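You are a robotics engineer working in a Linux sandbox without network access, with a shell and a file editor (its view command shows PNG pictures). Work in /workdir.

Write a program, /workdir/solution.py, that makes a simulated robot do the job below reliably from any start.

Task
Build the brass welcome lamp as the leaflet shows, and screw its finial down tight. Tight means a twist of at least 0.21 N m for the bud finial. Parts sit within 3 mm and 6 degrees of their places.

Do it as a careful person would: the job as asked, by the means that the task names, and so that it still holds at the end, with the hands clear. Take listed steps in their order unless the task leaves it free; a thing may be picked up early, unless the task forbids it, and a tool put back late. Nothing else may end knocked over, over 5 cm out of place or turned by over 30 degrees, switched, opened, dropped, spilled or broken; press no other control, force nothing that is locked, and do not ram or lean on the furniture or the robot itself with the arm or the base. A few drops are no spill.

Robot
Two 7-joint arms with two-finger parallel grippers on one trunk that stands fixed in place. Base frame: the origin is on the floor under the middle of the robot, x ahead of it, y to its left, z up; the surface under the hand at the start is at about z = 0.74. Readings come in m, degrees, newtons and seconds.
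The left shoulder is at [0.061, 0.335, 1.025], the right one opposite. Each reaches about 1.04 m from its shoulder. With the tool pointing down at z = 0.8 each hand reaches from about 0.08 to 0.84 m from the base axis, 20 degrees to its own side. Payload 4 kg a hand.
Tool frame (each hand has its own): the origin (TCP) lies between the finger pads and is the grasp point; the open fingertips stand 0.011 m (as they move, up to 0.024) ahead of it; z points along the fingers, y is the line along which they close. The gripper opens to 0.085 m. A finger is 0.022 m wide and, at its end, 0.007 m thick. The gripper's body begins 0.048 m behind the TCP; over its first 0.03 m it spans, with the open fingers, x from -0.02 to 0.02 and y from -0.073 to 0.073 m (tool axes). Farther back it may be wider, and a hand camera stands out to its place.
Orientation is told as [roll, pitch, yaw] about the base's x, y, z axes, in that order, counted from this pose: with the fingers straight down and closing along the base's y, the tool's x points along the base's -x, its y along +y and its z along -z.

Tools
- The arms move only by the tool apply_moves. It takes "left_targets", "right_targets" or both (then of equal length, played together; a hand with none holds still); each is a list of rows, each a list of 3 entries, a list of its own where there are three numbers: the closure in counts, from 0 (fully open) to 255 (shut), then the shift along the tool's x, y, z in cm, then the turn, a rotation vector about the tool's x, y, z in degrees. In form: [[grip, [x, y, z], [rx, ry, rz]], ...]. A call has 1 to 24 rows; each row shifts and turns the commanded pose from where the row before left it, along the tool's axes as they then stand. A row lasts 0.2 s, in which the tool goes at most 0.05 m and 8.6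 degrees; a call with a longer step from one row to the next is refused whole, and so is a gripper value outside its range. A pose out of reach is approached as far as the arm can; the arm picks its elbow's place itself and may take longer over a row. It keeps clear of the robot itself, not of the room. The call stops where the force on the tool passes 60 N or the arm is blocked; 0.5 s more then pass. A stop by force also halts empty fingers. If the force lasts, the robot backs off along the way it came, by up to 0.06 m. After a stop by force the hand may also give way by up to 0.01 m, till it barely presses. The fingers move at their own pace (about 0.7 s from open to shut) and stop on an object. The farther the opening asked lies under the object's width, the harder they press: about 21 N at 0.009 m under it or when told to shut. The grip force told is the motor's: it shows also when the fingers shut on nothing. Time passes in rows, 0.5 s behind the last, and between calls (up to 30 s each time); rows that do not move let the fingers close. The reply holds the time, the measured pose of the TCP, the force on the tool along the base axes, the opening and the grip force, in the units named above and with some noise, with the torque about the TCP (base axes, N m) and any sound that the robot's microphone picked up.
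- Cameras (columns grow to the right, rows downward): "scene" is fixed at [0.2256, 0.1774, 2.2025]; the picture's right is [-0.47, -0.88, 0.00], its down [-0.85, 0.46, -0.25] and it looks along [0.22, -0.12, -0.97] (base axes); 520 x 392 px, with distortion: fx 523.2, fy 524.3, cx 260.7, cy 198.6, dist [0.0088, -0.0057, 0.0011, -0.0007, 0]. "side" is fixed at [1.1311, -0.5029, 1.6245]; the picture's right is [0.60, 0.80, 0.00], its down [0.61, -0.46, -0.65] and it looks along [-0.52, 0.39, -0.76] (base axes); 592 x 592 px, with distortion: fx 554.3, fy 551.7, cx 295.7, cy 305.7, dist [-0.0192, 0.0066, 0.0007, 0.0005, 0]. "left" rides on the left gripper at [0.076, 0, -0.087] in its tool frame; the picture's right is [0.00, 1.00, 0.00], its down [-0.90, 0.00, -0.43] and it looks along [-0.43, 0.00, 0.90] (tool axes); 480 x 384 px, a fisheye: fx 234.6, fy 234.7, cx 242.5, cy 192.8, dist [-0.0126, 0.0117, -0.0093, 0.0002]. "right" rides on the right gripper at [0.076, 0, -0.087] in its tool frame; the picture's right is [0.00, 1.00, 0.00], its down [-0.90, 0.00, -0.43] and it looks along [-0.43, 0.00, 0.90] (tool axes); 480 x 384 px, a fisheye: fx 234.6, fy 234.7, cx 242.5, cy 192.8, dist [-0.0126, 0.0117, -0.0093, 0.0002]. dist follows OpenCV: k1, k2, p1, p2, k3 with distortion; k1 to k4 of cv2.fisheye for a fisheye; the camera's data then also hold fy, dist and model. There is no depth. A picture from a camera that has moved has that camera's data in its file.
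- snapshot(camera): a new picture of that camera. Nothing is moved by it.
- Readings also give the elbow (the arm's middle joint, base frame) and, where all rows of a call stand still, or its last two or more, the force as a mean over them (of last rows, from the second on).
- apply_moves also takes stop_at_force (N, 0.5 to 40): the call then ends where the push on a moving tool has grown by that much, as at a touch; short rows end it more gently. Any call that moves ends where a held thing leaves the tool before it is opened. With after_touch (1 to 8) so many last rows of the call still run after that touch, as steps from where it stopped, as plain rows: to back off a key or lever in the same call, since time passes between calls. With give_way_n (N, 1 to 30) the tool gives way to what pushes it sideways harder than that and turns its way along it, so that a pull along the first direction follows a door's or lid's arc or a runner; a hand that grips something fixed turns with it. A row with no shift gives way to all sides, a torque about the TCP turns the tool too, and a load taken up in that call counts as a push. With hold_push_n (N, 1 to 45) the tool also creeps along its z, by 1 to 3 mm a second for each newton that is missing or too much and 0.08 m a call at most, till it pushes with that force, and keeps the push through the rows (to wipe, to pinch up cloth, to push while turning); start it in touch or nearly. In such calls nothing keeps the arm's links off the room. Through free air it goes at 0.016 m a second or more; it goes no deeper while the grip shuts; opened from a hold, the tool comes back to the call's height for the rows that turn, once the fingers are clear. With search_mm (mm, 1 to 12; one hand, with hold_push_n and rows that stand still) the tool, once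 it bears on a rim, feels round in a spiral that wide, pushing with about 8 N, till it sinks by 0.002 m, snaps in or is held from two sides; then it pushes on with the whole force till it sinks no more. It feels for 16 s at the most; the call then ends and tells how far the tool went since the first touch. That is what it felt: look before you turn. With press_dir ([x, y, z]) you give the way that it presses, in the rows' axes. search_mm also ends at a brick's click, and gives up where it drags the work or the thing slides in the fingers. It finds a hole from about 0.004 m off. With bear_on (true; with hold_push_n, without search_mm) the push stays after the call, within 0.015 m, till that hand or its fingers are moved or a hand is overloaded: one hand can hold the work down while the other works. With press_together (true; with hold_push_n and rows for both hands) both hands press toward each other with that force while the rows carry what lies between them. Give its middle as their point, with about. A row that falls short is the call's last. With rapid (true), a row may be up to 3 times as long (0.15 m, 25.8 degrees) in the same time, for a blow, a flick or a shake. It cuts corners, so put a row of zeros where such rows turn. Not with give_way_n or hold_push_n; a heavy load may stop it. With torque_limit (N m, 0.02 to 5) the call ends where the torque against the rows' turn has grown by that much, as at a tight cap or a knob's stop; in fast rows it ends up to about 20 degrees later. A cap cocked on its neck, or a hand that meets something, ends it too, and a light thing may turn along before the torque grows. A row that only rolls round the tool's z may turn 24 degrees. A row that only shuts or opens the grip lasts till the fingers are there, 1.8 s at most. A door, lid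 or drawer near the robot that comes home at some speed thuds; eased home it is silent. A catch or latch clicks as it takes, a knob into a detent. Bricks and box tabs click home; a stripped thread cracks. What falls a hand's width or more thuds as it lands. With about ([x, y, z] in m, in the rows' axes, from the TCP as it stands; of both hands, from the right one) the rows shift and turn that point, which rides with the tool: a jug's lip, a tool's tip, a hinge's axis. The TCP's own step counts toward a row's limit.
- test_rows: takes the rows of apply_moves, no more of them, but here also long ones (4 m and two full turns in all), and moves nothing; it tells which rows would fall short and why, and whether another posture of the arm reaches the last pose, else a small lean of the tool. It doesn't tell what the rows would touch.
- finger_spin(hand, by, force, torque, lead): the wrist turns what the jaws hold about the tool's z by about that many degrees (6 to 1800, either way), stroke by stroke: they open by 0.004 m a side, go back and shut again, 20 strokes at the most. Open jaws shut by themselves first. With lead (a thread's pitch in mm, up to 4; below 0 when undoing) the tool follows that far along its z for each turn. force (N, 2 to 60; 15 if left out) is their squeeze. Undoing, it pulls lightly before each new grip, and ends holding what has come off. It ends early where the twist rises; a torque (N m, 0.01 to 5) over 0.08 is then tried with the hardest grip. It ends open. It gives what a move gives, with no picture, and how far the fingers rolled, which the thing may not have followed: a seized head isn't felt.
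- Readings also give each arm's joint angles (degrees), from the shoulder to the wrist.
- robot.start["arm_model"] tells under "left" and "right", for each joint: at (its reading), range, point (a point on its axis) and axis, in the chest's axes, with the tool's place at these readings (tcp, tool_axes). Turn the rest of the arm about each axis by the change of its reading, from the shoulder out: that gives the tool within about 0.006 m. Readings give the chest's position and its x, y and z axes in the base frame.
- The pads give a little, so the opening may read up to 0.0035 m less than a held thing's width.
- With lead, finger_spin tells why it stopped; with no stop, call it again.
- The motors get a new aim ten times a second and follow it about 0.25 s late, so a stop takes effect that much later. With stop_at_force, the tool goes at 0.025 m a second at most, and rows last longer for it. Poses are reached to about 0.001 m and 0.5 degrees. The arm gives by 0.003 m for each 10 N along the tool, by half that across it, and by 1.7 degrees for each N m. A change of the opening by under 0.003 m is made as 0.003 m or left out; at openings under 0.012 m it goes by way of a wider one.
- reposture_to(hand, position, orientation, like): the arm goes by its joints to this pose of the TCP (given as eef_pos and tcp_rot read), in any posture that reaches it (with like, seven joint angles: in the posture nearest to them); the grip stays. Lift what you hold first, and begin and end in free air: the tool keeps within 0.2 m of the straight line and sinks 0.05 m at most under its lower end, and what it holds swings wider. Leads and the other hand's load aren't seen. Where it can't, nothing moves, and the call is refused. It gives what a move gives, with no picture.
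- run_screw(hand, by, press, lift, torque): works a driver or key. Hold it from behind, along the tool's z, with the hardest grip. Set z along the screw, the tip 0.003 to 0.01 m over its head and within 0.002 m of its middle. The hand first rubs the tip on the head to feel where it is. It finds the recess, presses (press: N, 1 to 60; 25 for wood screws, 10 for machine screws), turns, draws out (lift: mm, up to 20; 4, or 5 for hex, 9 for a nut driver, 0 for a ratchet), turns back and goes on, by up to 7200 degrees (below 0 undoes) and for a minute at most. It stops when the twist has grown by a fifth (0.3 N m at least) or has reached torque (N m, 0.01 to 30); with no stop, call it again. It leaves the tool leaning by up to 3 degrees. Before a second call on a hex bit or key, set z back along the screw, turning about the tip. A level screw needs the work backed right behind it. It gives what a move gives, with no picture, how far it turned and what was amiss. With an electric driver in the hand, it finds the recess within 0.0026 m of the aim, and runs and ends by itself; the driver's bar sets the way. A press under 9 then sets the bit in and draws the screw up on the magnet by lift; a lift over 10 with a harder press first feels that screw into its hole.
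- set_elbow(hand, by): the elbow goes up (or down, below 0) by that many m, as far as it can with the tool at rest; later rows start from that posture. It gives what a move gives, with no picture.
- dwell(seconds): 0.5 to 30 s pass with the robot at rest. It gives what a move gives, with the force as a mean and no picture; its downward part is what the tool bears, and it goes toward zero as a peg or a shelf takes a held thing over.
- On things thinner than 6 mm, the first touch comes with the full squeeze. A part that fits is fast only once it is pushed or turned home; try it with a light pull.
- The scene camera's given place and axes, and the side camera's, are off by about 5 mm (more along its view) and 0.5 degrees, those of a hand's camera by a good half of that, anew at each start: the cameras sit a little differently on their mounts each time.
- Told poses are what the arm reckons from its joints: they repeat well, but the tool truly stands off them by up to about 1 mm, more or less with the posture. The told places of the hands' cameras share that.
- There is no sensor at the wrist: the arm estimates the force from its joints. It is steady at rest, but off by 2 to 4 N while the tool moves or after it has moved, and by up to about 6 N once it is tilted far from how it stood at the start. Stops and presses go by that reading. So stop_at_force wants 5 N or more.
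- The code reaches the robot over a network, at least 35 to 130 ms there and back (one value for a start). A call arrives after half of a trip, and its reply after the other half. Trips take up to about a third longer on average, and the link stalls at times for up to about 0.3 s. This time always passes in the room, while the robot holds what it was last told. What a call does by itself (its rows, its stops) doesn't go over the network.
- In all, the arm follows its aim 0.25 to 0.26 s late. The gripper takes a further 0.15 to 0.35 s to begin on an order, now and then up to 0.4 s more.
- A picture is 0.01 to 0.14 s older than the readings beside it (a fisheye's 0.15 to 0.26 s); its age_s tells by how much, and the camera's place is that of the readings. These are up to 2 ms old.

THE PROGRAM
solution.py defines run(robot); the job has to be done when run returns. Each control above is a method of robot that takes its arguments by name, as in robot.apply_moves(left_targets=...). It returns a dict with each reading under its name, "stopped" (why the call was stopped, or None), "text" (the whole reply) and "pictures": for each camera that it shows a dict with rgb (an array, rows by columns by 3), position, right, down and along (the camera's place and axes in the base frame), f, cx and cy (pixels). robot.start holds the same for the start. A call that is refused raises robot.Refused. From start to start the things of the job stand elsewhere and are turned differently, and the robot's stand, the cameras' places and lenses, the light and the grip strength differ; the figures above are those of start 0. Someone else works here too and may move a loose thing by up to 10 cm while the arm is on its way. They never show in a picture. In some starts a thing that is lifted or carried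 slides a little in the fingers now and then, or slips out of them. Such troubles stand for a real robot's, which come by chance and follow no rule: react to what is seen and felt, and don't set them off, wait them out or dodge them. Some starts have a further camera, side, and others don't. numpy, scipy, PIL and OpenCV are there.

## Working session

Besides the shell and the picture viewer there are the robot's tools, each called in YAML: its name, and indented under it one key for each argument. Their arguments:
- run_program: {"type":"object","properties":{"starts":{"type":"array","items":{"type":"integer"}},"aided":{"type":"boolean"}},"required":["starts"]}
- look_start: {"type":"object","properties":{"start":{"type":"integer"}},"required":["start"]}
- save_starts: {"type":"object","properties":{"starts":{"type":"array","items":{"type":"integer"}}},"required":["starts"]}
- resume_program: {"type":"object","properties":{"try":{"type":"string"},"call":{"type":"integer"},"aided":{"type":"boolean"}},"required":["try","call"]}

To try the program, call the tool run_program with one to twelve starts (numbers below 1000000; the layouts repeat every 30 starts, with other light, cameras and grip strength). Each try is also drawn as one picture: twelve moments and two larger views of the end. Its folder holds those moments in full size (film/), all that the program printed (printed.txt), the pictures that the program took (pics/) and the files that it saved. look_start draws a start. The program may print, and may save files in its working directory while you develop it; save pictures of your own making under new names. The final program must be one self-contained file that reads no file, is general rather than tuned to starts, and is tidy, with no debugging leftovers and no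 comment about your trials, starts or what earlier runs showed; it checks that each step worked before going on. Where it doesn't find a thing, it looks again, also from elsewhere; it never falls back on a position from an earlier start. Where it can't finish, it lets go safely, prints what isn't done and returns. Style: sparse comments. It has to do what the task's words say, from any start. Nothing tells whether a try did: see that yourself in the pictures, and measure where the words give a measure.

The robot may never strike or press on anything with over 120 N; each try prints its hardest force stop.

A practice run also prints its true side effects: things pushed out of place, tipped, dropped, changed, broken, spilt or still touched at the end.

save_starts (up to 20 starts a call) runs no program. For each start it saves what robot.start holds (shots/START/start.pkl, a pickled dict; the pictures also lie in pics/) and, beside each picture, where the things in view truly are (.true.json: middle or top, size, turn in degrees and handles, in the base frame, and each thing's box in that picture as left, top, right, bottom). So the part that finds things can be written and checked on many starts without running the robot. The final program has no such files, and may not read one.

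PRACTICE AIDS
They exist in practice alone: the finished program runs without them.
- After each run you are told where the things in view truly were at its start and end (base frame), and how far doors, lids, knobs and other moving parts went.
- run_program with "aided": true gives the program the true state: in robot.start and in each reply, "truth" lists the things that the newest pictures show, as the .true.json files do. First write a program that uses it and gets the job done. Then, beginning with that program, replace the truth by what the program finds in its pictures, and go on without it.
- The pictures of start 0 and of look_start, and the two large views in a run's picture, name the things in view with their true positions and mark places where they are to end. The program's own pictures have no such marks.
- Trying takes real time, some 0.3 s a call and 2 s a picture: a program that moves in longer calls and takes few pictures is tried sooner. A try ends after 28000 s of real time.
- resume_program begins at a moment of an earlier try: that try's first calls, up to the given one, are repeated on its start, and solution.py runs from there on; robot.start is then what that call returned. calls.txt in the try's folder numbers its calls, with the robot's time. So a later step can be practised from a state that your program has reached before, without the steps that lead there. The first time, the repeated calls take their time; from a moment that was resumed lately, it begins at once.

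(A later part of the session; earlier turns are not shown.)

```bash
cd /workdir && sed -n 300,362p src/g_job.py
```

```text
        size = part.shape.radius
        places = lattice(low + size + 25, high - size - 25, 20.0)
        room = cKDTree(np.concatenate([outline_of(thing) for thing in self.things(part)])).query(places)[0] - size
        reach = np.min([length(places - hand.shoulder[:2]) for hand in self.hands], 0)
        cost = 3 * (1 - np.minimum(room, 70) / 70) + ((reach - 480) / 150) ** 4 + length(places - part.centre[:2]) / 500
        free = (room > 12) & (length(places - self.site) > 165 + size)
        free &= gap_to_lane(places, self.lamp[0].pose[:2, 3], self.site) > 85 + size
        chosen = []
        for place in places[free][np.argsort(cost[free])]:
            if all(length(place - other) > 45 for other in chosen):
                chosen.append(place)
        return [shift(*place, TABLE) for place in chosen[:60]]

    def places(self, part):
        """Seats on the table, first those in which the part stands upright."""
        spots = self.spots(part)
        return [Seat(None, [spot @ spin @ rest for spin in SPINS[::2]], 0, None) for rest in part.shape.rests for spot in spots]

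    def can_take(self, part):
        """Whether a hand will get at the part, with a grip that can stand it upright, when its turn comes."""
        lamp = lamp_before(Thing(FOOT, shift(*self.site, TABLE)), part.shape)
        gone = [other for other in self.loose if STEPS.index(other.shape) < STEPS.index(part.shape)]
        taking = Passage(self.things(part, *self.lamp, *gone) + lamp, [part], HOVER, 3.5)
        grips = [grip for grip in all_grips(part.shape) if tilt_of(part.shape.rests[0] @ grip.pose) < STEEPEST]
        return cheapest(ways_to_take(self.hands, part, grips + TENON_GRIPS * (part.shape is ARM), taking))[0] < 5

    def set_aside(self, part, *tests):
        """Moves the part to a place where it passes the first test that it can pass anywhere; False if it can't."""
        taking, grips, here = self.taking(part), all_grips(part.shape), part.pose
        if part.shape is ARM and here[2, 2] < 0.7:
            return self.hand_over(part)

        def passes(test, pose):
            part.pose = pose
            passed = has_moved(part, here, 40, 360) or abs(pose[2, 2] - here[2, 2]) > 0.3 or test is tests[0]
            passed = passed and test(part)
            part.pose = here
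            return passed

        seats = self.places(part)
        for upright, test in itertools.product((True, False), tests):
            for seat in (seat for seat in seats if (seat.poses[0][2, 2] > 0.9) == upright):
                leaving = self.leaving(seat, part)
                if cheapest(ways_to_carry(self.hands, part, grips, taking, seat.poses, leaving))[1] is None:
                    continue
                if upright and part.shape is not ARM:
                    seat = seat._replace(poses=seat.poses if passes(test, seat.poses[0]) else [])
                else:
                    seat = seat._replace(poses=[pose for pose in seat.poses if passes(test, pose)])
                _, plan = cheapest(ways_to_carry(self.hands, part, grips, taking, seat.poses, leaving))
                if plan:
                    note('SET ASIDE', part.shape.name, part.centre, 'to', seat.poses[0][:2, 3], plan.hand.name, plan.grip[1:], test.__name__)  #DEV
                    if self.pick(plan):
                        self.put_down(plan.hand, seat)
                    return True
        return False

    def unblock(self, parts):
        """Moves one of these parts to a better place, or else a neighbour that hems it in."""
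        if any(self.set_aside(part, self.can_add, self.can_take) for part in parts):
            return

        def gap(other):
```

```bash
cd /workdir && cat src/c_vision.py
```

```text
# ---------------------------------------------------------------- the hand's own shape

FULL_OPENING = 85.3


def tip_depth(opening):
    return math.sqrt(57.15 ** 2 - (opening / 2 - 5.35) ** 2) - 32.4


class Gripper:
    """The hand as boxes in the tool frame, each with the room that it should be given."""

    def __init__(self, opening):
        tip, side = tip_depth(opening), opening / 2
        paired = [((-11, side, tip - 38), (11, side + 7.5, tip), 0),
                  ((-9, side + 3, tip - 38), (9, side + 14, tip - 5), 0),
                  ((-18, side + 2, tip - 52), (18, side + 17, tip - 33), 1),
                  ((-18, 8, -70), (18, side * 0.3 + 62, tip - 44), 1)]
        boxes = paired + [((a, -e, c), (d, -b, f), room) for (a, b, c), (d, e, f), room in paired]
        boxes += [((-20, -45, -100), (20, 45, -48), 2), ((-38, -38, -170), (38, 38, -80), 2),
                  ((-54, -16, -118), (-30, 16, -82), 2), ((-46, -46, -330), (46, 46, -140), 6),
                  ((38, -46, -172), (82, 46, -138), 5), ((38, -16, -140), (99, 16, -92), 3),
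                  ((64, -16, -100), (92, 16, -82), 3)]
        self.lows, self.highs, self.room = (np.array(column, float) for column in zip(*boxes))
        self.corners = np.array([list(itertools.product(*zip(*box))) for box in zip(self.lows, self.highs)])
        self.centre, self.radius = np.array([0, 0, -150.0]), 200.0

    def distance(self, points):
        return box_distance(points[..., None, :], self.lows, self.highs).min(-1)

    def skin(self):
        points = np.concatenate([lattice(low, high, 7.0) for low, high in zip(self.lows, self.highs)])
        return points[self.distance(points) > -0.5]

    def hides(self, points, eye, margin):
        """Which of these tool frame points lie behind the fingers, seen from the eye."""
        reach = 1 / (points - eye + 1e-9)[:, None]
        a, b = (self.lows[:9] - margin - eye) * reach, (self.highs[:9] + margin - eye) * reach
        enters, leaves = np.minimum(a, b).max(-1), np.maximum(a, b).min(-1)
        return ((enters < leaves) & (enters < 1) & (leaves > 0)).any(1)


def gripper(opening, known={}):
    key = round(2 * opening) / 2
    if key not in known:
        known[key] = Gripper(key)
    return known[key]


# ---------------------------------------------------------------- pictures

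BRASS_HUE = 0.155


def colour_maps(rgb):
    """How yellow and how red each pixel is, whatever its brightness."""
    smooth = cv2.GaussianBlur(np.asarray(rgb, np.float32), (0, 0), 0.8)
    total = smooth.sum(-1) + 20
    return smooth @ np.float32([-0.24, 1, -0.76]) / total, (smooth[..., 0] - smooth[..., 2]) / total


class Camera:
    """A hand's camera: its place in the tool frame as told and as calibrated, and how it renders colours."""

    def __init__(self, picture, tool):
        pose = shift(np.array(picture['position']) * 1000)
        left, _, right = np.linalg.svd(np.array([picture['right'], picture['down'], picture['along']]).T)
        pose[:3, :3] = left @ right
        self.told = self.pose = inverse(tool) @ pose
        self.focal = np.array([picture['f'], picture['fy']])
        self.middle = np.array([picture['cx'], picture['cy']])
        self.distortion = np.r_[picture['dist'][::-1], 1]
        self.size = np.array(np.shape(picture['rgb'])[1::-1])
        self.table_hue, self.saturation = 0.0, 1.0

    def balance(self, pictures):
        """Learns the hues of the table and of brass from pictures that show both."""
        hues = []
        for rgb in pictures:
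            hue, red = colour_maps(rgb)
            hues.append(hue[(red > 0.03) & (rgb.mean(-1) > 50)])
        hues = np.concatenate(hues)
        self.table_hue = np.median(hues)
        hues = hues - self.table_hue
        self.saturation = np.median(hues[hues > 0.65 * np.percentile(hues, 99.5)]) / BRASS_HUE


class View:
    """A fisheye picture with the tool's pose, the fingers and what they held when it was taken."""

    def __init__(self, rgb, camera, tool, fingers, held=None):
        self.rgb, self.camera, self.tool, self.fingers, self.held = rgb, camera, tool, fingers, held

    def colours(self):
        hue, red = colour_maps(self.rgb)
        return (hue - self.camera.table_hue) / self.camera.saturation, red / self.camera.saturation

    def maps(self):
        """Brightness, yellowness, and how much each pixel looks like brass."""
        rgb = cv2.GaussianBlur(self.rgb.astype(np.float32), (0, 0), 0.55)
        brass = np.clip((self.colours[0] - 0.04) / 0.075, 0, 1)
        return np.dstack([rgb.mean(-1), rgb @ np.float32([-0.36, 1.5, -1.14]), brass]).astype(np.float32)

    @property
    def eye(self):
        return carry(self.tool, self.camera.pose[:3, 3])

    def in_tool_frame(self):
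        view = copy.copy(self)
        view.maps, view.tool, view.held = self.maps, np.eye(4), None
        return view

    def project(self, points):
        camera = self.camera
        local = uncarry(self.tool @ camera.pose, points)
        aside = np.hypot(local[..., 0], local[..., 1]) + 1e-9
        angle = np.arctan2(aside, local[..., 2])
        bent = angle * np.polyval(camera.distortion, angle * angle)
        return local[..., :2] * (bent / aside)[..., None] * camera.focal + camera.middle

    def sees(self, points, margin=2.0):
        pixels = self.project(points)
        shown = ((pixels >= 3) & (pixels <= self.camera.size - 4)).all(-1)
        shown &= length(pixels - self.camera.middle) < 1.02 * self.camera.focal[0]
        eye = self.camera.pose[:3, 3]
        if self.fingers:
            shown[shown] = ~self.fingers.hides(uncarry(self.tool, points[shown]), eye, margin)
        if self.held:
            local = uncarry(self.tool, points[shown])
            shown[shown] = ~self.held.pierced(local, unit(eye - local), -margin)
        return shown


def read(image, pixels, smooth=cv2.INTER_LINEAR):
    return cv2.remap(image, pixels.astype(np.float32), None, smooth, borderMode=cv2.BORDER_REPLICATE)


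# ---------------------------------------------------------------- fitting shapes to edges

RESTING = np.array([20, 20, 0.4, 0.2, 0.2, 30])
LOOSE = np.array([20, 20, 8, 15, 15, 30.0])


class Thing:
    """A shape at a pose; spread is how far off its shift and turn may be, firm a way along which it is known."""

    def __init__(self, shape, pose, spread=RESTING, firm=np.zeros(3)):
        self.shape, self.pose, self.spread, self.firm = shape, pose, spread, firm

    @property
    def centre(self):
        return carry(self.pose, self.shape.centre)

    @property
    def stiffness(self):
        """How firmly a fit holds on to the present pose; a round thing never spins."""
        spin = self.pose[:3, 2] * (self.shape.period == 0)
        return np.diag(self.spread ** -2.0) + block_diag(np.outer(self.firm, self.firm), 100 * np.outer(spin, spin))

    def distance(self, points):
        return self.shape.distance(uncarry(self.pose, points))

    def pierced(self, starts, ways, depth):
        """Which rays get at least that deep into the thing."""
        middle = np.einsum('ni,ni->n', self.centre - starts, ways)
        miss = length(starts + ways * middle[:, None] - self.centre)
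        half = np.sqrt(np.maximum((self.shape.radius + 1) ** 2 - miss ** 2, 0))
        at, end = np.maximum(middle - half, 0), middle + half
        hit, going = np.zeros(len(starts), bool), np.flatnonzero(end > at)
        starts, ways = uncarry(self.pose, starts), ways @ self.pose[:3, :3]
        while len(going):
            steps = at[going, None] + 1.1 * np.arange(6)
            gap = self.shape.distance(starts[going, None] + ways[going, None] * steps[..., None])
            hit[going] = gap.min(1) < -depth
            at[going] = steps[:, -1] + np.maximum(gap[:, -1] * 0.8, 1.1)
            going = going[~hit[going] & (at[going] < end[going])]
        return hit


class Edges:
    """The edges of a thing that one view should show, and where the picture has them."""

    def __init__(self, thing, view, others=(), creases=True, keep=None, most=260):
        self.thing, self.view = thing, view
        shape = thing.shape
        ways = unit(uncarry(thing.pose, view.eye) - shape.points)
        front = np.einsum('nki,ni->nk', shape.faces, ways) > 0
        contour = front[:, 0] != front[:, 1]
        chosen = contour | (creases & shape.sharp & front.all(1))
        if keep is not None:
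            chosen &= keep(shape.points)
        index = np.flatnonzero(chosen)
        span = length(np.cross(shape.along[index], ways[index]))
        index = index[span > 0.3 * length(shape.along[index])]
        index = index[view.sees(carry(thing.pose, shape.points[index]), 1.5)]
        stride = len(index) // (2 * most) + 1
        index = index[::stride]
        points = carry(thing.pose, shape.points[index])
        ways = unit(view.eye - points)
        across = unit(np.cross(shape.along[index] @ thing.pose[:3, :3].T, ways))
        outward = shape.faces[index].sum(1) @ thing.pose[:3, :3].T
        across *= np.where(np.einsum('ni,ni->n', across, outward) < 0, -1, 1)[:, None]
        shown = ~thing.pierced(points + 1.5 * ways + 0.15 * unit(outward), ways, 0.2)
        for other in others:
            if other is not thing:
                shown &= ~other.pierced(points + 3 * ways, ways, -0.6)
        self.index, points, ways, across = index[shown], points[shown], ways[shown], across[shown]
        self.across = across @ thing.pose[:3, :3]
        self.outer = (contour & shape.brass)[self.index] & ~thing.pierced(points + 1.2 * across, -ways, 0.0)
        pixels = length(np.cross(shape.along[self.index] @ thing.pose[:3, :3].T, ways)) * stride
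        self.span = np.minimum(pixels * view.camera.focal[0] / length(view.eye - points), 4.0)

    def measure(self, reach, by_colour=False):
        """Sets the offset in pixels of each edge, its weight, and the pixels per mm across it."""
        pose, view = self.thing.pose, self.view
        self.points = carry(pose, self.thing.shape.points[self.index])
        across = self.across @ pose[:3, :3].T
        self.pixels = view.project(self.points)
        tangent = unit(view.project(self.points + 0.1 * self.thing.shape.along[self.index] @ pose[:3, :3].T)
                       - self.pixels)
        self.normal = np.stack([tangent[:, 1], -tangent[:, 0]], 1)
        gain = np.einsum('ni,ni->n', view.project(self.points + 0.1 * across) - self.pixels, self.normal) / 0.1
        self.normal *= np.sign(gain)[:, None]
        self.gain = across * np.abs(gain)[:, None]
        self.offset, found = find_edges(view.maps, self.pixels, self.normal, reach, self.outer, by_colour)
        self.weight = self.span * found * (self.outer if by_colour else np.where(self.outer, 1.0, 0.6))

    def slopes(self, pivot):
        return np.hstack([self.gain, np.cross(self.points - pivot, self.gain) * math.radians(1)])

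    def robust_weight(self, offset, scale):
        """Weights that ignore stray matches; a whole view is never trusted beyond about 0.3 pixels."""
        weight = self.weight * np.maximum(1 - (offset / scale) ** 2, 0) ** 2
        return weight * 25 / (25 + self.span.sum())


def find_edges(maps, pixels, normals, reach, outer, by_colour):
    if not len(pixels):
        return np.zeros(0), np.zeros(0)
    steps = np.arange(-math.ceil(2 * reach) - 2, math.ceil(2 * reach) + 3) * 0.5
    profile = read(maps, pixels[:, None] + normals[:, None] * steps[:, None], cv2.INTER_CUBIC)
    slope, steps = profile[:, 2:] - profile[:, :-2], steps[1:-1]
    if by_colour:
        response = np.maximum(-slope[..., 2], 0) * 40
    else:
        response = np.hypot(slope[..., 0], slope[..., 1])
        response *= np.where(outer[:, None] & (slope[..., 2] > 0.08), 0.3, 1)
    inner = response[:, 1:-1]
    peak = (inner >= response[:, :-2]) & (inner > response[:, 2:])
    best = (np.sqrt(inner) * peak * np.exp(-0.5 * (steps[1:-1] / reach) ** 2)).argmax(1)
    rows = np.arange(len(pixels))
    before, top, after = (response[rows, best + k] for k in range(3))
    offset = steps[best + 1] + 0.25 * (before - after) / np.minimum(before - 2 * top + after, -1e-6)
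    found = peak[rows, best] * np.clip((top - 2.5) / 6, 0, 1)
    return np.where(found > 0, offset, 0), found


def align(thing, edges, reach, prior, by_colour=False):
    """One robust least squares step of the thing's pose toward the edges found."""
    for part in edges:
        part.measure(reach, by_colour)
    pivot = thing.centre
    slopes = [part.slopes(pivot) for part in edges]
    pull = step_between(thing.pose, prior, thing.shape.centre)
    step, stiffness = np.zeros(6), thing.stiffness
    for scale in np.array([2.0, 1.3, 0.9, 0.7]) * reach:
        matrix, vector = stiffness, stiffness @ pull
        for part, slope in zip(edges, slopes):
            weight = part.robust_weight(part.offset - slope @ step, max(scale, 1.0))
            matrix, vector = matrix + (slope.T * weight) @ slope, vector + (slope.T * weight) @ part.offset
        step = np.linalg.solve(matrix, vector)
    thing.pose = nudged(thing.pose, step, pivot)
    thing.doubt = np.sqrt(np.diag(np.linalg.inv(matrix)))  #DEV


def agreement(edges, tolerance, by_colour=False):
    """The share of the expected edges that the pictures show in the right place."""
    hits = expected = 0.0
    for part in edges:
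        part.measure(2 * tolerance, by_colour)
        hits += part.weight @ np.exp(-0.5 * (part.offset / tolerance) ** 2)
        expected += part.span @ (part.outer if by_colour else np.where(part.outer, 1.0, 0.6))
    return hits / (expected + 10)


def fit(thing, views, others=(), coarse=(), fine=(2.5, 1.5, 1.5), keep=None):
    """Moves the thing onto its edges, first by colour alone, and tells how well they agree."""
    prior = thing.pose
    for reaches, by_colour in ((coarse, True), (fine, False)):
        for count, reach in enumerate(reaches):
            if count % 2 == 0:
                edges = [Edges(thing, view, others, not by_colour, keep) for view in views]
            align(thing, edges, reach, prior, by_colour)
    return agreement(edges, 0.8, not fine)
```

```bash
cd /workdir && cat src/d_survey.py; cat src/z_devlog.py; cat dump.py
```

```text
# ---------------------------------------------------------------- calibrating a hand's camera

MOUNT_SPREAD = np.array([4, 4, 4, 0.3, 0.3, 0.3])


def finger_view(views):
    """One view in the tool frame that shows the open fingers, dark and grey, against the mean of all backgrounds."""
    view = views[0].in_tool_frame()
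    ground = np.mean([each.maps[..., 0] * (1 + 8 * each.colours[1]) for each in views], 0)
    view.maps, view.fingers = np.dstack([ground / -60] * 3).astype(np.float32), None
    return view


def calibrate(views, things, reaches):
    """Adjusts the cameras' places on the hands and the things' poses together."""
    cameras = list(dict.fromkeys(view.camera for view in views))
    fingers = Thing(FINGERS, np.eye(4), np.full(6, 0.01))
    finger_views = [finger_view([view for view in views if view.camera is camera]) for camera in cameras]
    things = [*things, fingers]
    bodies = things + cameras
    column = {body: 6 * k + np.arange(6) for k, body in enumerate(bodies)}
    priors = [thing.pose for thing in things] + [camera.told for camera in cameras]
    centres = [thing.shape.centre for thing in things] + [np.zeros(3)] * len(cameras)
    stiffness = block_diag(*(thing.stiffness for thing in things), *[np.diag(MOUNT_SPREAD ** -2.0)] * len(cameras))
    for reach in reaches:
        parts = [Edges(thing, view, things[:-1]) for thing in things[:-1] for view in best_views(thing, views, 7)]
        parts += [Edges(fingers, view, creases=False, keep=lambda p: p[:, 2] > -22) for view in finger_views]
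        blocks = []
        for part in parts:
            part.measure(reach, part.thing is fingers)
            axes, back = part.view.tool[:3, :3], -part.slopes(part.view.eye)
            slope = np.hstack([part.slopes(part.thing.centre), back[:, :3] @ axes, back[:, 3:] @ axes])
            blocks.append((part, slope, np.r_[column[part.thing], column[part.view.camera]]))
        pull = np.concatenate([step_between(body.pose, prior, centre)
                               for body, prior, centre in zip(bodies, priors, centres)])
        step = np.zeros(len(pull))
        for scale in np.array([2.0, 1.3, 0.9, 0.7]) * reach:
            matrix, vector = stiffness.copy(), stiffness @ pull
            for part, slope, index in blocks:
                weight = part.robust_weight(part.offset - slope @ step[index], max(scale, 1.0))
                matrix[np.ix_(index, index)] += (slope.T * weight) @ slope
                vector[index] += (slope.T * weight) @ part.offset
            step = np.linalg.solve(matrix, vector)
        for body, centre in zip(bodies, centres):
            body.pose = nudged(body.pose, step[column[body]], carry(body.pose, centre))


# ---------------------------------------------------------------- finding the things on the table

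CELL = 3.0
GRID = np.stack(np.meshgrid(np.arange(250, 1060, CELL), np.arange(-690, 690, CELL), indexing='ij'), -1)
LEVELS = TABLE + np.arange(3, 48, 4)


def best_views(thing, views, count):
    views = [view for view in views if view.sees(thing.centre[None], 0)[0]]
    return sorted(views, key=lambda view: length(view.eye - thing.centre))[:count]


def is_table(view):
    hue, red = view.colours
    return (red > 0.035) & (hue < 0.03)


def is_paper(view):
    return (view.colours[1] < 0.02) & (view.maps[..., 0] > 70)


def is_wood(view):
    hue, red = view.colours
    return (red > 0.06) & (hue > 0.03) & (hue < 0.095)


def is_brass(view):
    return ndimage.binary_fill_holes(view.colours[0] > 0.09)


def votes(views, columns, levels, tests, blockers=()):
    """How many views see each column, and how many of them pass each test at each level."""
    seen, passed = np.zeros(len(columns)), np.zeros((len(tests), len(columns), len(levels)))
    for view in views:
        index = np.flatnonzero(length(columns - view.eye[:2]) < 1.25 * (view.eye[2] - TABLE))
        for level in {levels[0], levels[-1]}:
            index = index[view.sees(np.insert(columns[index], 2, level, 1), 3.0)]
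        for blocker in blockers:
            points = np.insert(columns[index], 2, levels.mean(), 1)
            index = index[~blocker.pierced(points, unit(view.eye - points), -8.0)]
        points = np.stack([np.insert(columns[index], 2, level, 1) for level in levels], 1)
        u, v = np.clip(view.project(points) + 0.5, 0, view.camera.size - 1).astype(int).transpose(2, 0, 1)
        seen[index] += 1
        for count, test in zip(passed, tests):
            count[index] += test(view)[v, u]
    return seen, passed


def largest(mask):
    labels, count = ndimage.label(mask)
    return labels == 1 + np.argmax(np.bincount(labels.ravel(), minlength=2)[1:]) if count else mask


def find_leaflet(likeness):
    """The leaflet, if there is one, by its lower edge and corners on a map of how much the table looks like paper."""
    cells, matches = np.stack(np.mgrid[-50:51, -85:86], -1) * CELL, []
    for yaw in range(-20, 21):
        x, y = np.moveaxis(cells @ turn(Z, yaw)[:2, :2], -1, 0)
        gap = np.maximum(-x, np.abs(y) - LEAFLET.high[1])
        pattern = np.float32(np.sign(-gap) * (np.abs(gap) < 15) * (x < 45))
        _, score, _, (j, i) = cv2.minMaxLoc(cv2.filter2D(likeness, -1, pattern / np.abs(pattern).sum()))
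        matches.append((score, yaw, i, j))
    score, yaw, i, j = max(matches)
    return [Thing(LEAFLET, shift(*GRID[i, j], TABLE) @ turn(Z, yaw))] if score > 0.4 else []


def find_rack(pose, views):
    """The rack near that pose, placed by its row of dark slots."""
    views = best_views(Thing(RACK, pose), views, 6)
    slots = [(-33, y, 20) for y in range(-100, 101, 40)]
    wood = [(-33, y, 20) for y in (-114, -80, -40, 0, 40, 80, 114)] + [(36, y, 23) for y in (-110, 0, 110)]
    poses = [pose @ turn(Z, half + yaw) @ shift(*offset, 0) for half in (0, 180) for yaw in range(-6, 7, 2)
             for offset in lattice((-33, -24), (33, 24), 3.0)]
    points = np.array([carry(pose, slots + wood) for pose in poses])
    light = sum(read(view.maps, view.project(points))[..., 0] for view in views)
    rack = Thing(RACK, poses[np.argmax(light[:, len(slots):].mean(1) - light[:, :len(slots)].mean(1))])
    fit(rack, views, fine=(4, 2.5, 1.5))
    return rack


def find_furniture(views):
    """The table's low and high corner, and the leaflet and the rack on it."""
    columns = GRID.reshape(-1, 2)
    seen, passed = votes(views, columns, TABLE + np.array([2.0, 18.0]), (is_table, is_paper, is_wood, is_brass))
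    table, paper, wood, brass = (passed / np.maximum(seen, 2)[:, None]).reshape(4, *GRID.shape[:2], 2)
    top = GRID[largest(ndimage.binary_opening(table[..., 0] > 0.5, iterations=2))]
    low, high = np.percentile(top, 0.2, 0), np.percentile(top, 99.8, 0)
    inside = ((GRID > low + 15) & (GRID < high - 15)).all(-1)
    things = find_leaflet(np.where(inside, paper[..., 0] - table[..., 0], -1))
    board = largest(ndimage.binary_opening(inside & (wood[..., 1] + brass[..., 1] > 0.7)
                                           & ndimage.binary_closing(wood[..., 1] > 0.5, iterations=5), iterations=2))
    if board.sum() * CELL ** 2 > 8000:
        centre, (first, second), yaw = cv2.minAreaRect(GRID[board].astype(np.float32))
        things.append(find_rack(shift(*centre, TABLE) @ turn(Z, yaw + 90 * (first > second)), views))
    return low, high, things


def footprint(shape, rest, yaw):
    cells = np.round(carry(turn(Z, yaw) @ rest, shape.skin[shape.skin[:, 2] < 50])[:, :2] / CELL).astype(int)
    half = np.abs(cells).max() + 1
    image = np.zeros((2 * half + 1,) * 2, bool)
    image[cells[:, 0] + half, cells[:, 1] + half] = True
    return ndimage.binary_fill_holes(image).astype(np.float32)


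def footprints(shape, number, cache={}):
    if (shape, number) not in cache:
        upright = abs(shape.rests[number][2, 2]) > 0.99 and shape is not ARM
        yaws = np.arange(0, shape.period or 1, shape.period / 4 or 1) if upright else np.arange(0, 360, 12)
        cache[shape, number] = [(yaw, footprint(shape, shape.rests[number], yaw)) for yaw in yaws]
    return cache[shape, number]


def guesses(blob, origin, shapes):
    """Shapes and resting poses whose footprints are much like this blob or a good part of it."""
    found, area = [], blob.sum()
    padded = np.pad(blob, 28).astype(np.float32)
    for shape in shapes:
        for number, rest in enumerate(shape.rests):
            tries = []
            for yaw, image in footprints(shape, number):
                if area > 0.45 * image.sum():
                    _, overlap, _, (j, i) = cv2.minMaxLoc(ndimage.uniform_filter(
                        cv2.matchTemplate(padded, image, cv2.TM_CCORR), 3))
                    place = origin + (np.array([i, j]) + len(image) // 2 - 28) * CELL
                    tries.append((overlap / (area + image.sum() - overlap), yaw, place))
            tries.sort(key=lambda entry: -entry[0])
            if len(tries) > 4:
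                tries = tries[:1] + [entry for entry in tries if abs(wrap(entry[1] - tries[0][1])) > 100][:1]
            found += [(score, Thing(shape, shift(*place, TABLE) @ turn(Z, yaw) @ rest)) for score, yaw, place in tries]
    best = max((score for score, _ in found), default=0)
    return [thing for score, thing in sorted(found, key=lambda entry: -entry[0]) if score > 0.6 * best][:14]


def raised(thing, rack):
    """Ways in which a part could lie on or in the rack instead of flat on the table."""
    if rack is None or rack.distance(carry(thing.pose, thing.shape.skin)).min() > -1.5:
        return [thing]
    options = []
    for pitch in (-16, 0, 14) if thing.shape is ARM else (0,):
        pose = thing.pose
        pose = nudged(pose, np.r_[0, 0, 0, unit(np.cross(Z, pose[:3, 0] + 1e-6 * X)) * pitch], thing.centre)
        points = carry(pose, thing.shape.skin)
        lift = next(up for up in np.arange(TABLE - points[:, 2].min(), 60, 1.5)
                    if rack.distance(points + up * Z).min() > -1.5)
        options.append(Thing(thing.shape, shift(lift * Z) @ pose, LOOSE))
    return options


def find_parts(views, low, high, furniture, wanted, blockers=()):
    """The loose parts that these views show; wanted tells how many of each shape there can be."""
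    region = ((GRID > low - 10) & (GRID < high + 10)).all(-1)
    for thing in (*furniture, *blockers):
        if thing.shape is not RACK:
            region &= thing.distance(np.insert(GRID, 2, TABLE + 3, -1)) > 3
    seen, (brass, table) = votes(views, GRID[region], LEVELS, (is_brass, is_table), blockers)
    solid = (seen[:, None] >= 2) & (brass >= 0.7 * seen[:, None]) & (table <= 0.15 * seen[:, None])
    mask = np.zeros(GRID.shape[:2], bool)
    mask[region] = solid.any(1)
    rack = next((thing for thing in furniture if thing.shape is RACK), None)
    ranked = []
    for _ in range(3):
        labels, _ = ndimage.label(ndimage.binary_closing(mask, np.ones((2, 2))), np.ones((3, 3)))
        for number, box in enumerate(ndimage.find_objects(labels), 1):
            blob = labels[box] == number
            if blob.sum() * CELL ** 2 < 220:
                continue
            options = [option for thing in guesses(ndimage.binary_fill_holes(blob), GRID[box][0, 0], wanted)
                       for option in raised(thing, rack)]
            near = best_views(options[0], views, 6) if options else []
            scored = [(rough_fit(thing, near, furniture), thing) for thing in options if len(near) > 1]
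            scored = sorted((entry for entry in scored if entry[0] > 0.35), key=lambda entry: -entry[0])
            if scored:
                ranked.append(scored)
                blob = under(scored[0][1], GRID[box])
            mask[box] &= ~blob
    return share_out(ranked, wanted)


def rough_fit(thing, views, others):
    """How likely the thing is what the views show: by its outline, the way it lies and, for a cup, its wick."""
    score = fit(thing, views, [other for other in others if other.shape is RACK], coarse=(5, 3, 2), fine=())
    upright = thing.pose[2, 2] > 0.9
    if thing.shape is CUP and upright:
        wick = [read(view.maps, view.project(carry(thing.pose, [[19 * Z]])))[0, 0] for view in views[:3]]
        score *= 1.3 if np.median([brass < 0.6 and light > 60 for light, _, brass in wick]) else 0.75
    return score * (1.0 if thing.shape is ARM or (thing.shape is FINIAL) != upright else 0.88)


def under(thing, columns):
    levels = np.arange(TABLE, TABLE + 60, 3.0)
    return np.min([thing.distance(np.insert(columns, 2, level, -1)) for level in levels], 0) < 7


def share_out(ranked, wanted):
    """Gives each blob its best fitting shape, the surest first, within the numbers in the kit."""
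    left, parts, taken = dict(wanted), [], set()
    for score, blob, thing in sorted(((score, blob, thing) for blob, scored in enumerate(ranked)
                                      for score, thing in scored), key=lambda entry: -entry[0]):
        clear = all(length(thing.centre - part.centre) > 12 for part in parts)
        if blob not in taken and left[thing.shape] and clear and score > 0.8 * ranked[blob][0][0]:
            taken.add(blob)
            left[thing.shape] -= 1
            thing.score = score
            parts.append(thing)
    return parts

#DEVFILE
import pickle, time, sys, resource
LOG = open('log.txt', 'w')
VIEWS, FITS = {}, []
np.set_printoptions(precision=1, suppress=True, linewidth=200)
def note(*a):
    print(*a, file=LOG); LOG.flush()
CALLS = [0, 0]
MAX_SETBACKS = 7
Camera.size = np.array([480, 384])
def note_call(hand, control, arguments):
    CALLS[0] += 1
    r = hand.readings; rows = arguments.get(hand.name + '_targets', [])
    opts = {k: v for k, v in arguments.items() if k not in ('hand', 'camera', hand.name + '_targets', 'position', 'orientation', 'like')}
    q = np.array(hand.reading('joint angles')) * [-hand.side, 1, hand.side, 1, hand.side, 1, hand.side]; mine = hand.posture(hand.pose)
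    extra = ' | '.join(l for l in r['text'].split('\n') if l.strip() and not l.startswith(('left', 'right', 'chest', 'time', 'truth', 'stopped in row')) and 'centre' not in l)[:700] if control not in ('snapshot',) else ''
    stopped = (r['stopped'] or '').replace('the force on the tool changed by as much as was asked', 'TOUCH').split('; the commanded')[0].replace('stopped in ', '')
    dq = '' if mine is None or np.abs(q - mine).max() < 12 else 'q %s %s' % (q.round().astype(int), mine.round().astype(int))
    note(' .%d' % CALLS[0], hand.name[0], control[:4], len(rows), opts or '', 't%.0f' % r['time'], hand.pose[:3, 3], 'F', np.array(hand.reading('ft_force')), 'w%.1f' % hand.opening, 'M', np.array(hand.reading('moment')).round(2).tolist(), dq, stopped, extra)
def note_view(view):
    view.number = CALLS[0]
    VIEWS[view.number] = dict(rgb=cv2.imencode('.png', view.rgb)[1], camera=view.camera, tool=view.tool, opening=2 * view.fingers.lows[0, 1], held=view.held and (view.held.shape.name, view.held.pose))
def note_fit(tag, thing, views, others, score, before, keep=None):
    d = step_between(before, thing.pose, np.zeros(3))
    note('fit', len(FITS), tag, getattr(thing.shape, 'name', ''), 'score %.2f' % score, 'at', thing.pose[:3, 3], 'moved', d, 'doubt', getattr(thing, 'doubt', np.zeros(6))[:3].round(2).tolist())
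    FITS.append(dict(tag=tag, shape=thing.shape.name, pose=thing.pose, before=before, spread=thing.spread, score=score, local=bool(np.allclose(views[0].tool, np.eye(4))), views=[v.number for v in views], others=[(o.shape.name, o.pose) for o in others if hasattr(o.shape, 'name')]))
def note_save(job):
    V = {n: dict(v, camera=None, hand=[h.name for h in job.hands if h.camera is v['camera']][0]) for n, v in VIEWS.items()}
    pickle.dump(dict(views=V, fits=FITS, cameras={h.name: vars(h.camera) for h in job.hands}), open('dump.pkl', 'wb'))
    pickle.dump(STATES, open('states.pkl', 'wb'))
STATES = {}
SHAPES = {s.name: s for s in (*KIT, RACK, LEAFLET)}
def note_state(job, step):
    pack = lambda things: [(t.shape.name, t.pose, t.spread) for t in things]
    note('STEP', step, 'call', CALLS[0], 'cpu %.0f' % time.process_time(), 'clock %.0f' % (time.time() - T0), 'MB', resource.getrusage(0).ru_maxrss // 1024)
    if step == 'survey': note_save(job)
    STATES[CALLS[0]] = copy.deepcopy(dict(step=step, pending=job.pending and pack([job.pending])[0], things={k: pack(getattr(job, k)) for k in ('furniture', 'loose', 'lamp')},
        rest={k: v for k, v in vars(job).items() if k not in ('furniture', 'loose', 'lamp', 'robot', 'hands', 'pending')},
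        hands=[dict({k: v for k, v in vars(h).items() if k not in ('robot', 'camera', 'readings', 'held', 'grip')}, camera=vars(h.camera), held=h.held and pack([h.held])[0], grip=h.grip and tuple(h.grip)) for h in job.hands]))
T0 = time.time()
def restore(robot, state, call):
    job = Job.__new__(Job); job.robot = robot; job.unsure, job.prepared, job.tight, job.boldness = False, True, False, 0.0; vars(job).update(state['rest']); job.pending = state.get('pending') and Thing(SHAPES[state['pending'][0]], *state['pending'][1:]); job.hands = []; CALLS[0] = call
    for k, things in state['things'].items(): setattr(job, k, [Thing(SHAPES[n], p, s) for n, p, s in things])
    for h in state['hands']:
        hand = Hand.__new__(Hand); vars(hand).update(h); hand.robot, hand.readings = robot, robot.start
        hand.held = h['held'] and Thing(SHAPES[h['held'][0]], *h['held'][1:]); hand.grip = h.get('grip') and Grip(*h['grip']); hand.way_out = h.get('way_out')
        hand.camera = Camera.__new__(Camera); vars(hand.camera).update(h['camera']); job.hands.append(hand)
    readings = robot.dwell(seconds=0.5); CALLS[0] += 1
    for hand in job.hands: hand.readings = readings
    return job
"""python3 dump.py RUN fit [fit...] : overlays of recorded fits -> v/d.png"""
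from dev import *
SH={s.name:s for s in (*KIT,RACK,LEAFLET)}
Camera.size=np.array([480,384])
def load_dump(run):
    D=pickle.load(open(f'/workdir/runs/{run}/dump.pkl','rb')); C={}
    for n,c in D['cameras'].items(): C[n]=Camera.__new__(Camera); vars(C[n]).update(c)
    class Lazy(dict):
        def __missing__(s,n):
            v=D['views'][n]; s[n]=View(cv2.imdecode(v['rgb'],1),C[v['hand']],v['tool'],gripper(v['opening']),v['held'] and Thing(SH[v['held'][0]],v['held'][1])); s[n].number=n; return s[n]
    return D,C,Lazy()
def get_fit(D,V,k):
    f=D['fits'][k]; views=[V[n].in_tool_frame() if f['local'] else V[n] for n in f['views']]
    return Thing(SH[f['shape']],f['pose'],f['spread']),views,[Thing(SH[n],p) for n,p in f['others'] if not np.allclose(p,f['before']) and not np.allclose(p,f['pose'])]
def surveys(run):
    """lists of the views of each survey"""
    D,C,V=load_dump(run); L=open(f'/workdir/runs/{run}/log.txt').read().split('\n'); out=[]; last=0
    for l in L:
        if l.startswith(' .'): last=int(l.split()[0][1:])
        if l.startswith('survey'): out.append([n for n in sorted(D['views']) if n<=last+1][-16:])
    return D,C,V,out
if __name__=='__main__':
    D,C,V=load_dump(sys.argv[1]); ims=[]
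    for k in sys.argv[2:]:
        k,_,sel=k.partition(':'); t,views,others=get_fit(D,V,int(k))
        if sel: views=[views[int(c)] for c in sel]
        for v in views:
            im=draw(v,[t],others,size=(400,400)); cv2.putText(im,f'{k}/{v.number}',(3,14),0,0.5,(255,255,255),1); ims.append(im)
    mont(ims,'/workdir/v/d.png',min(3,len(ims)))
```

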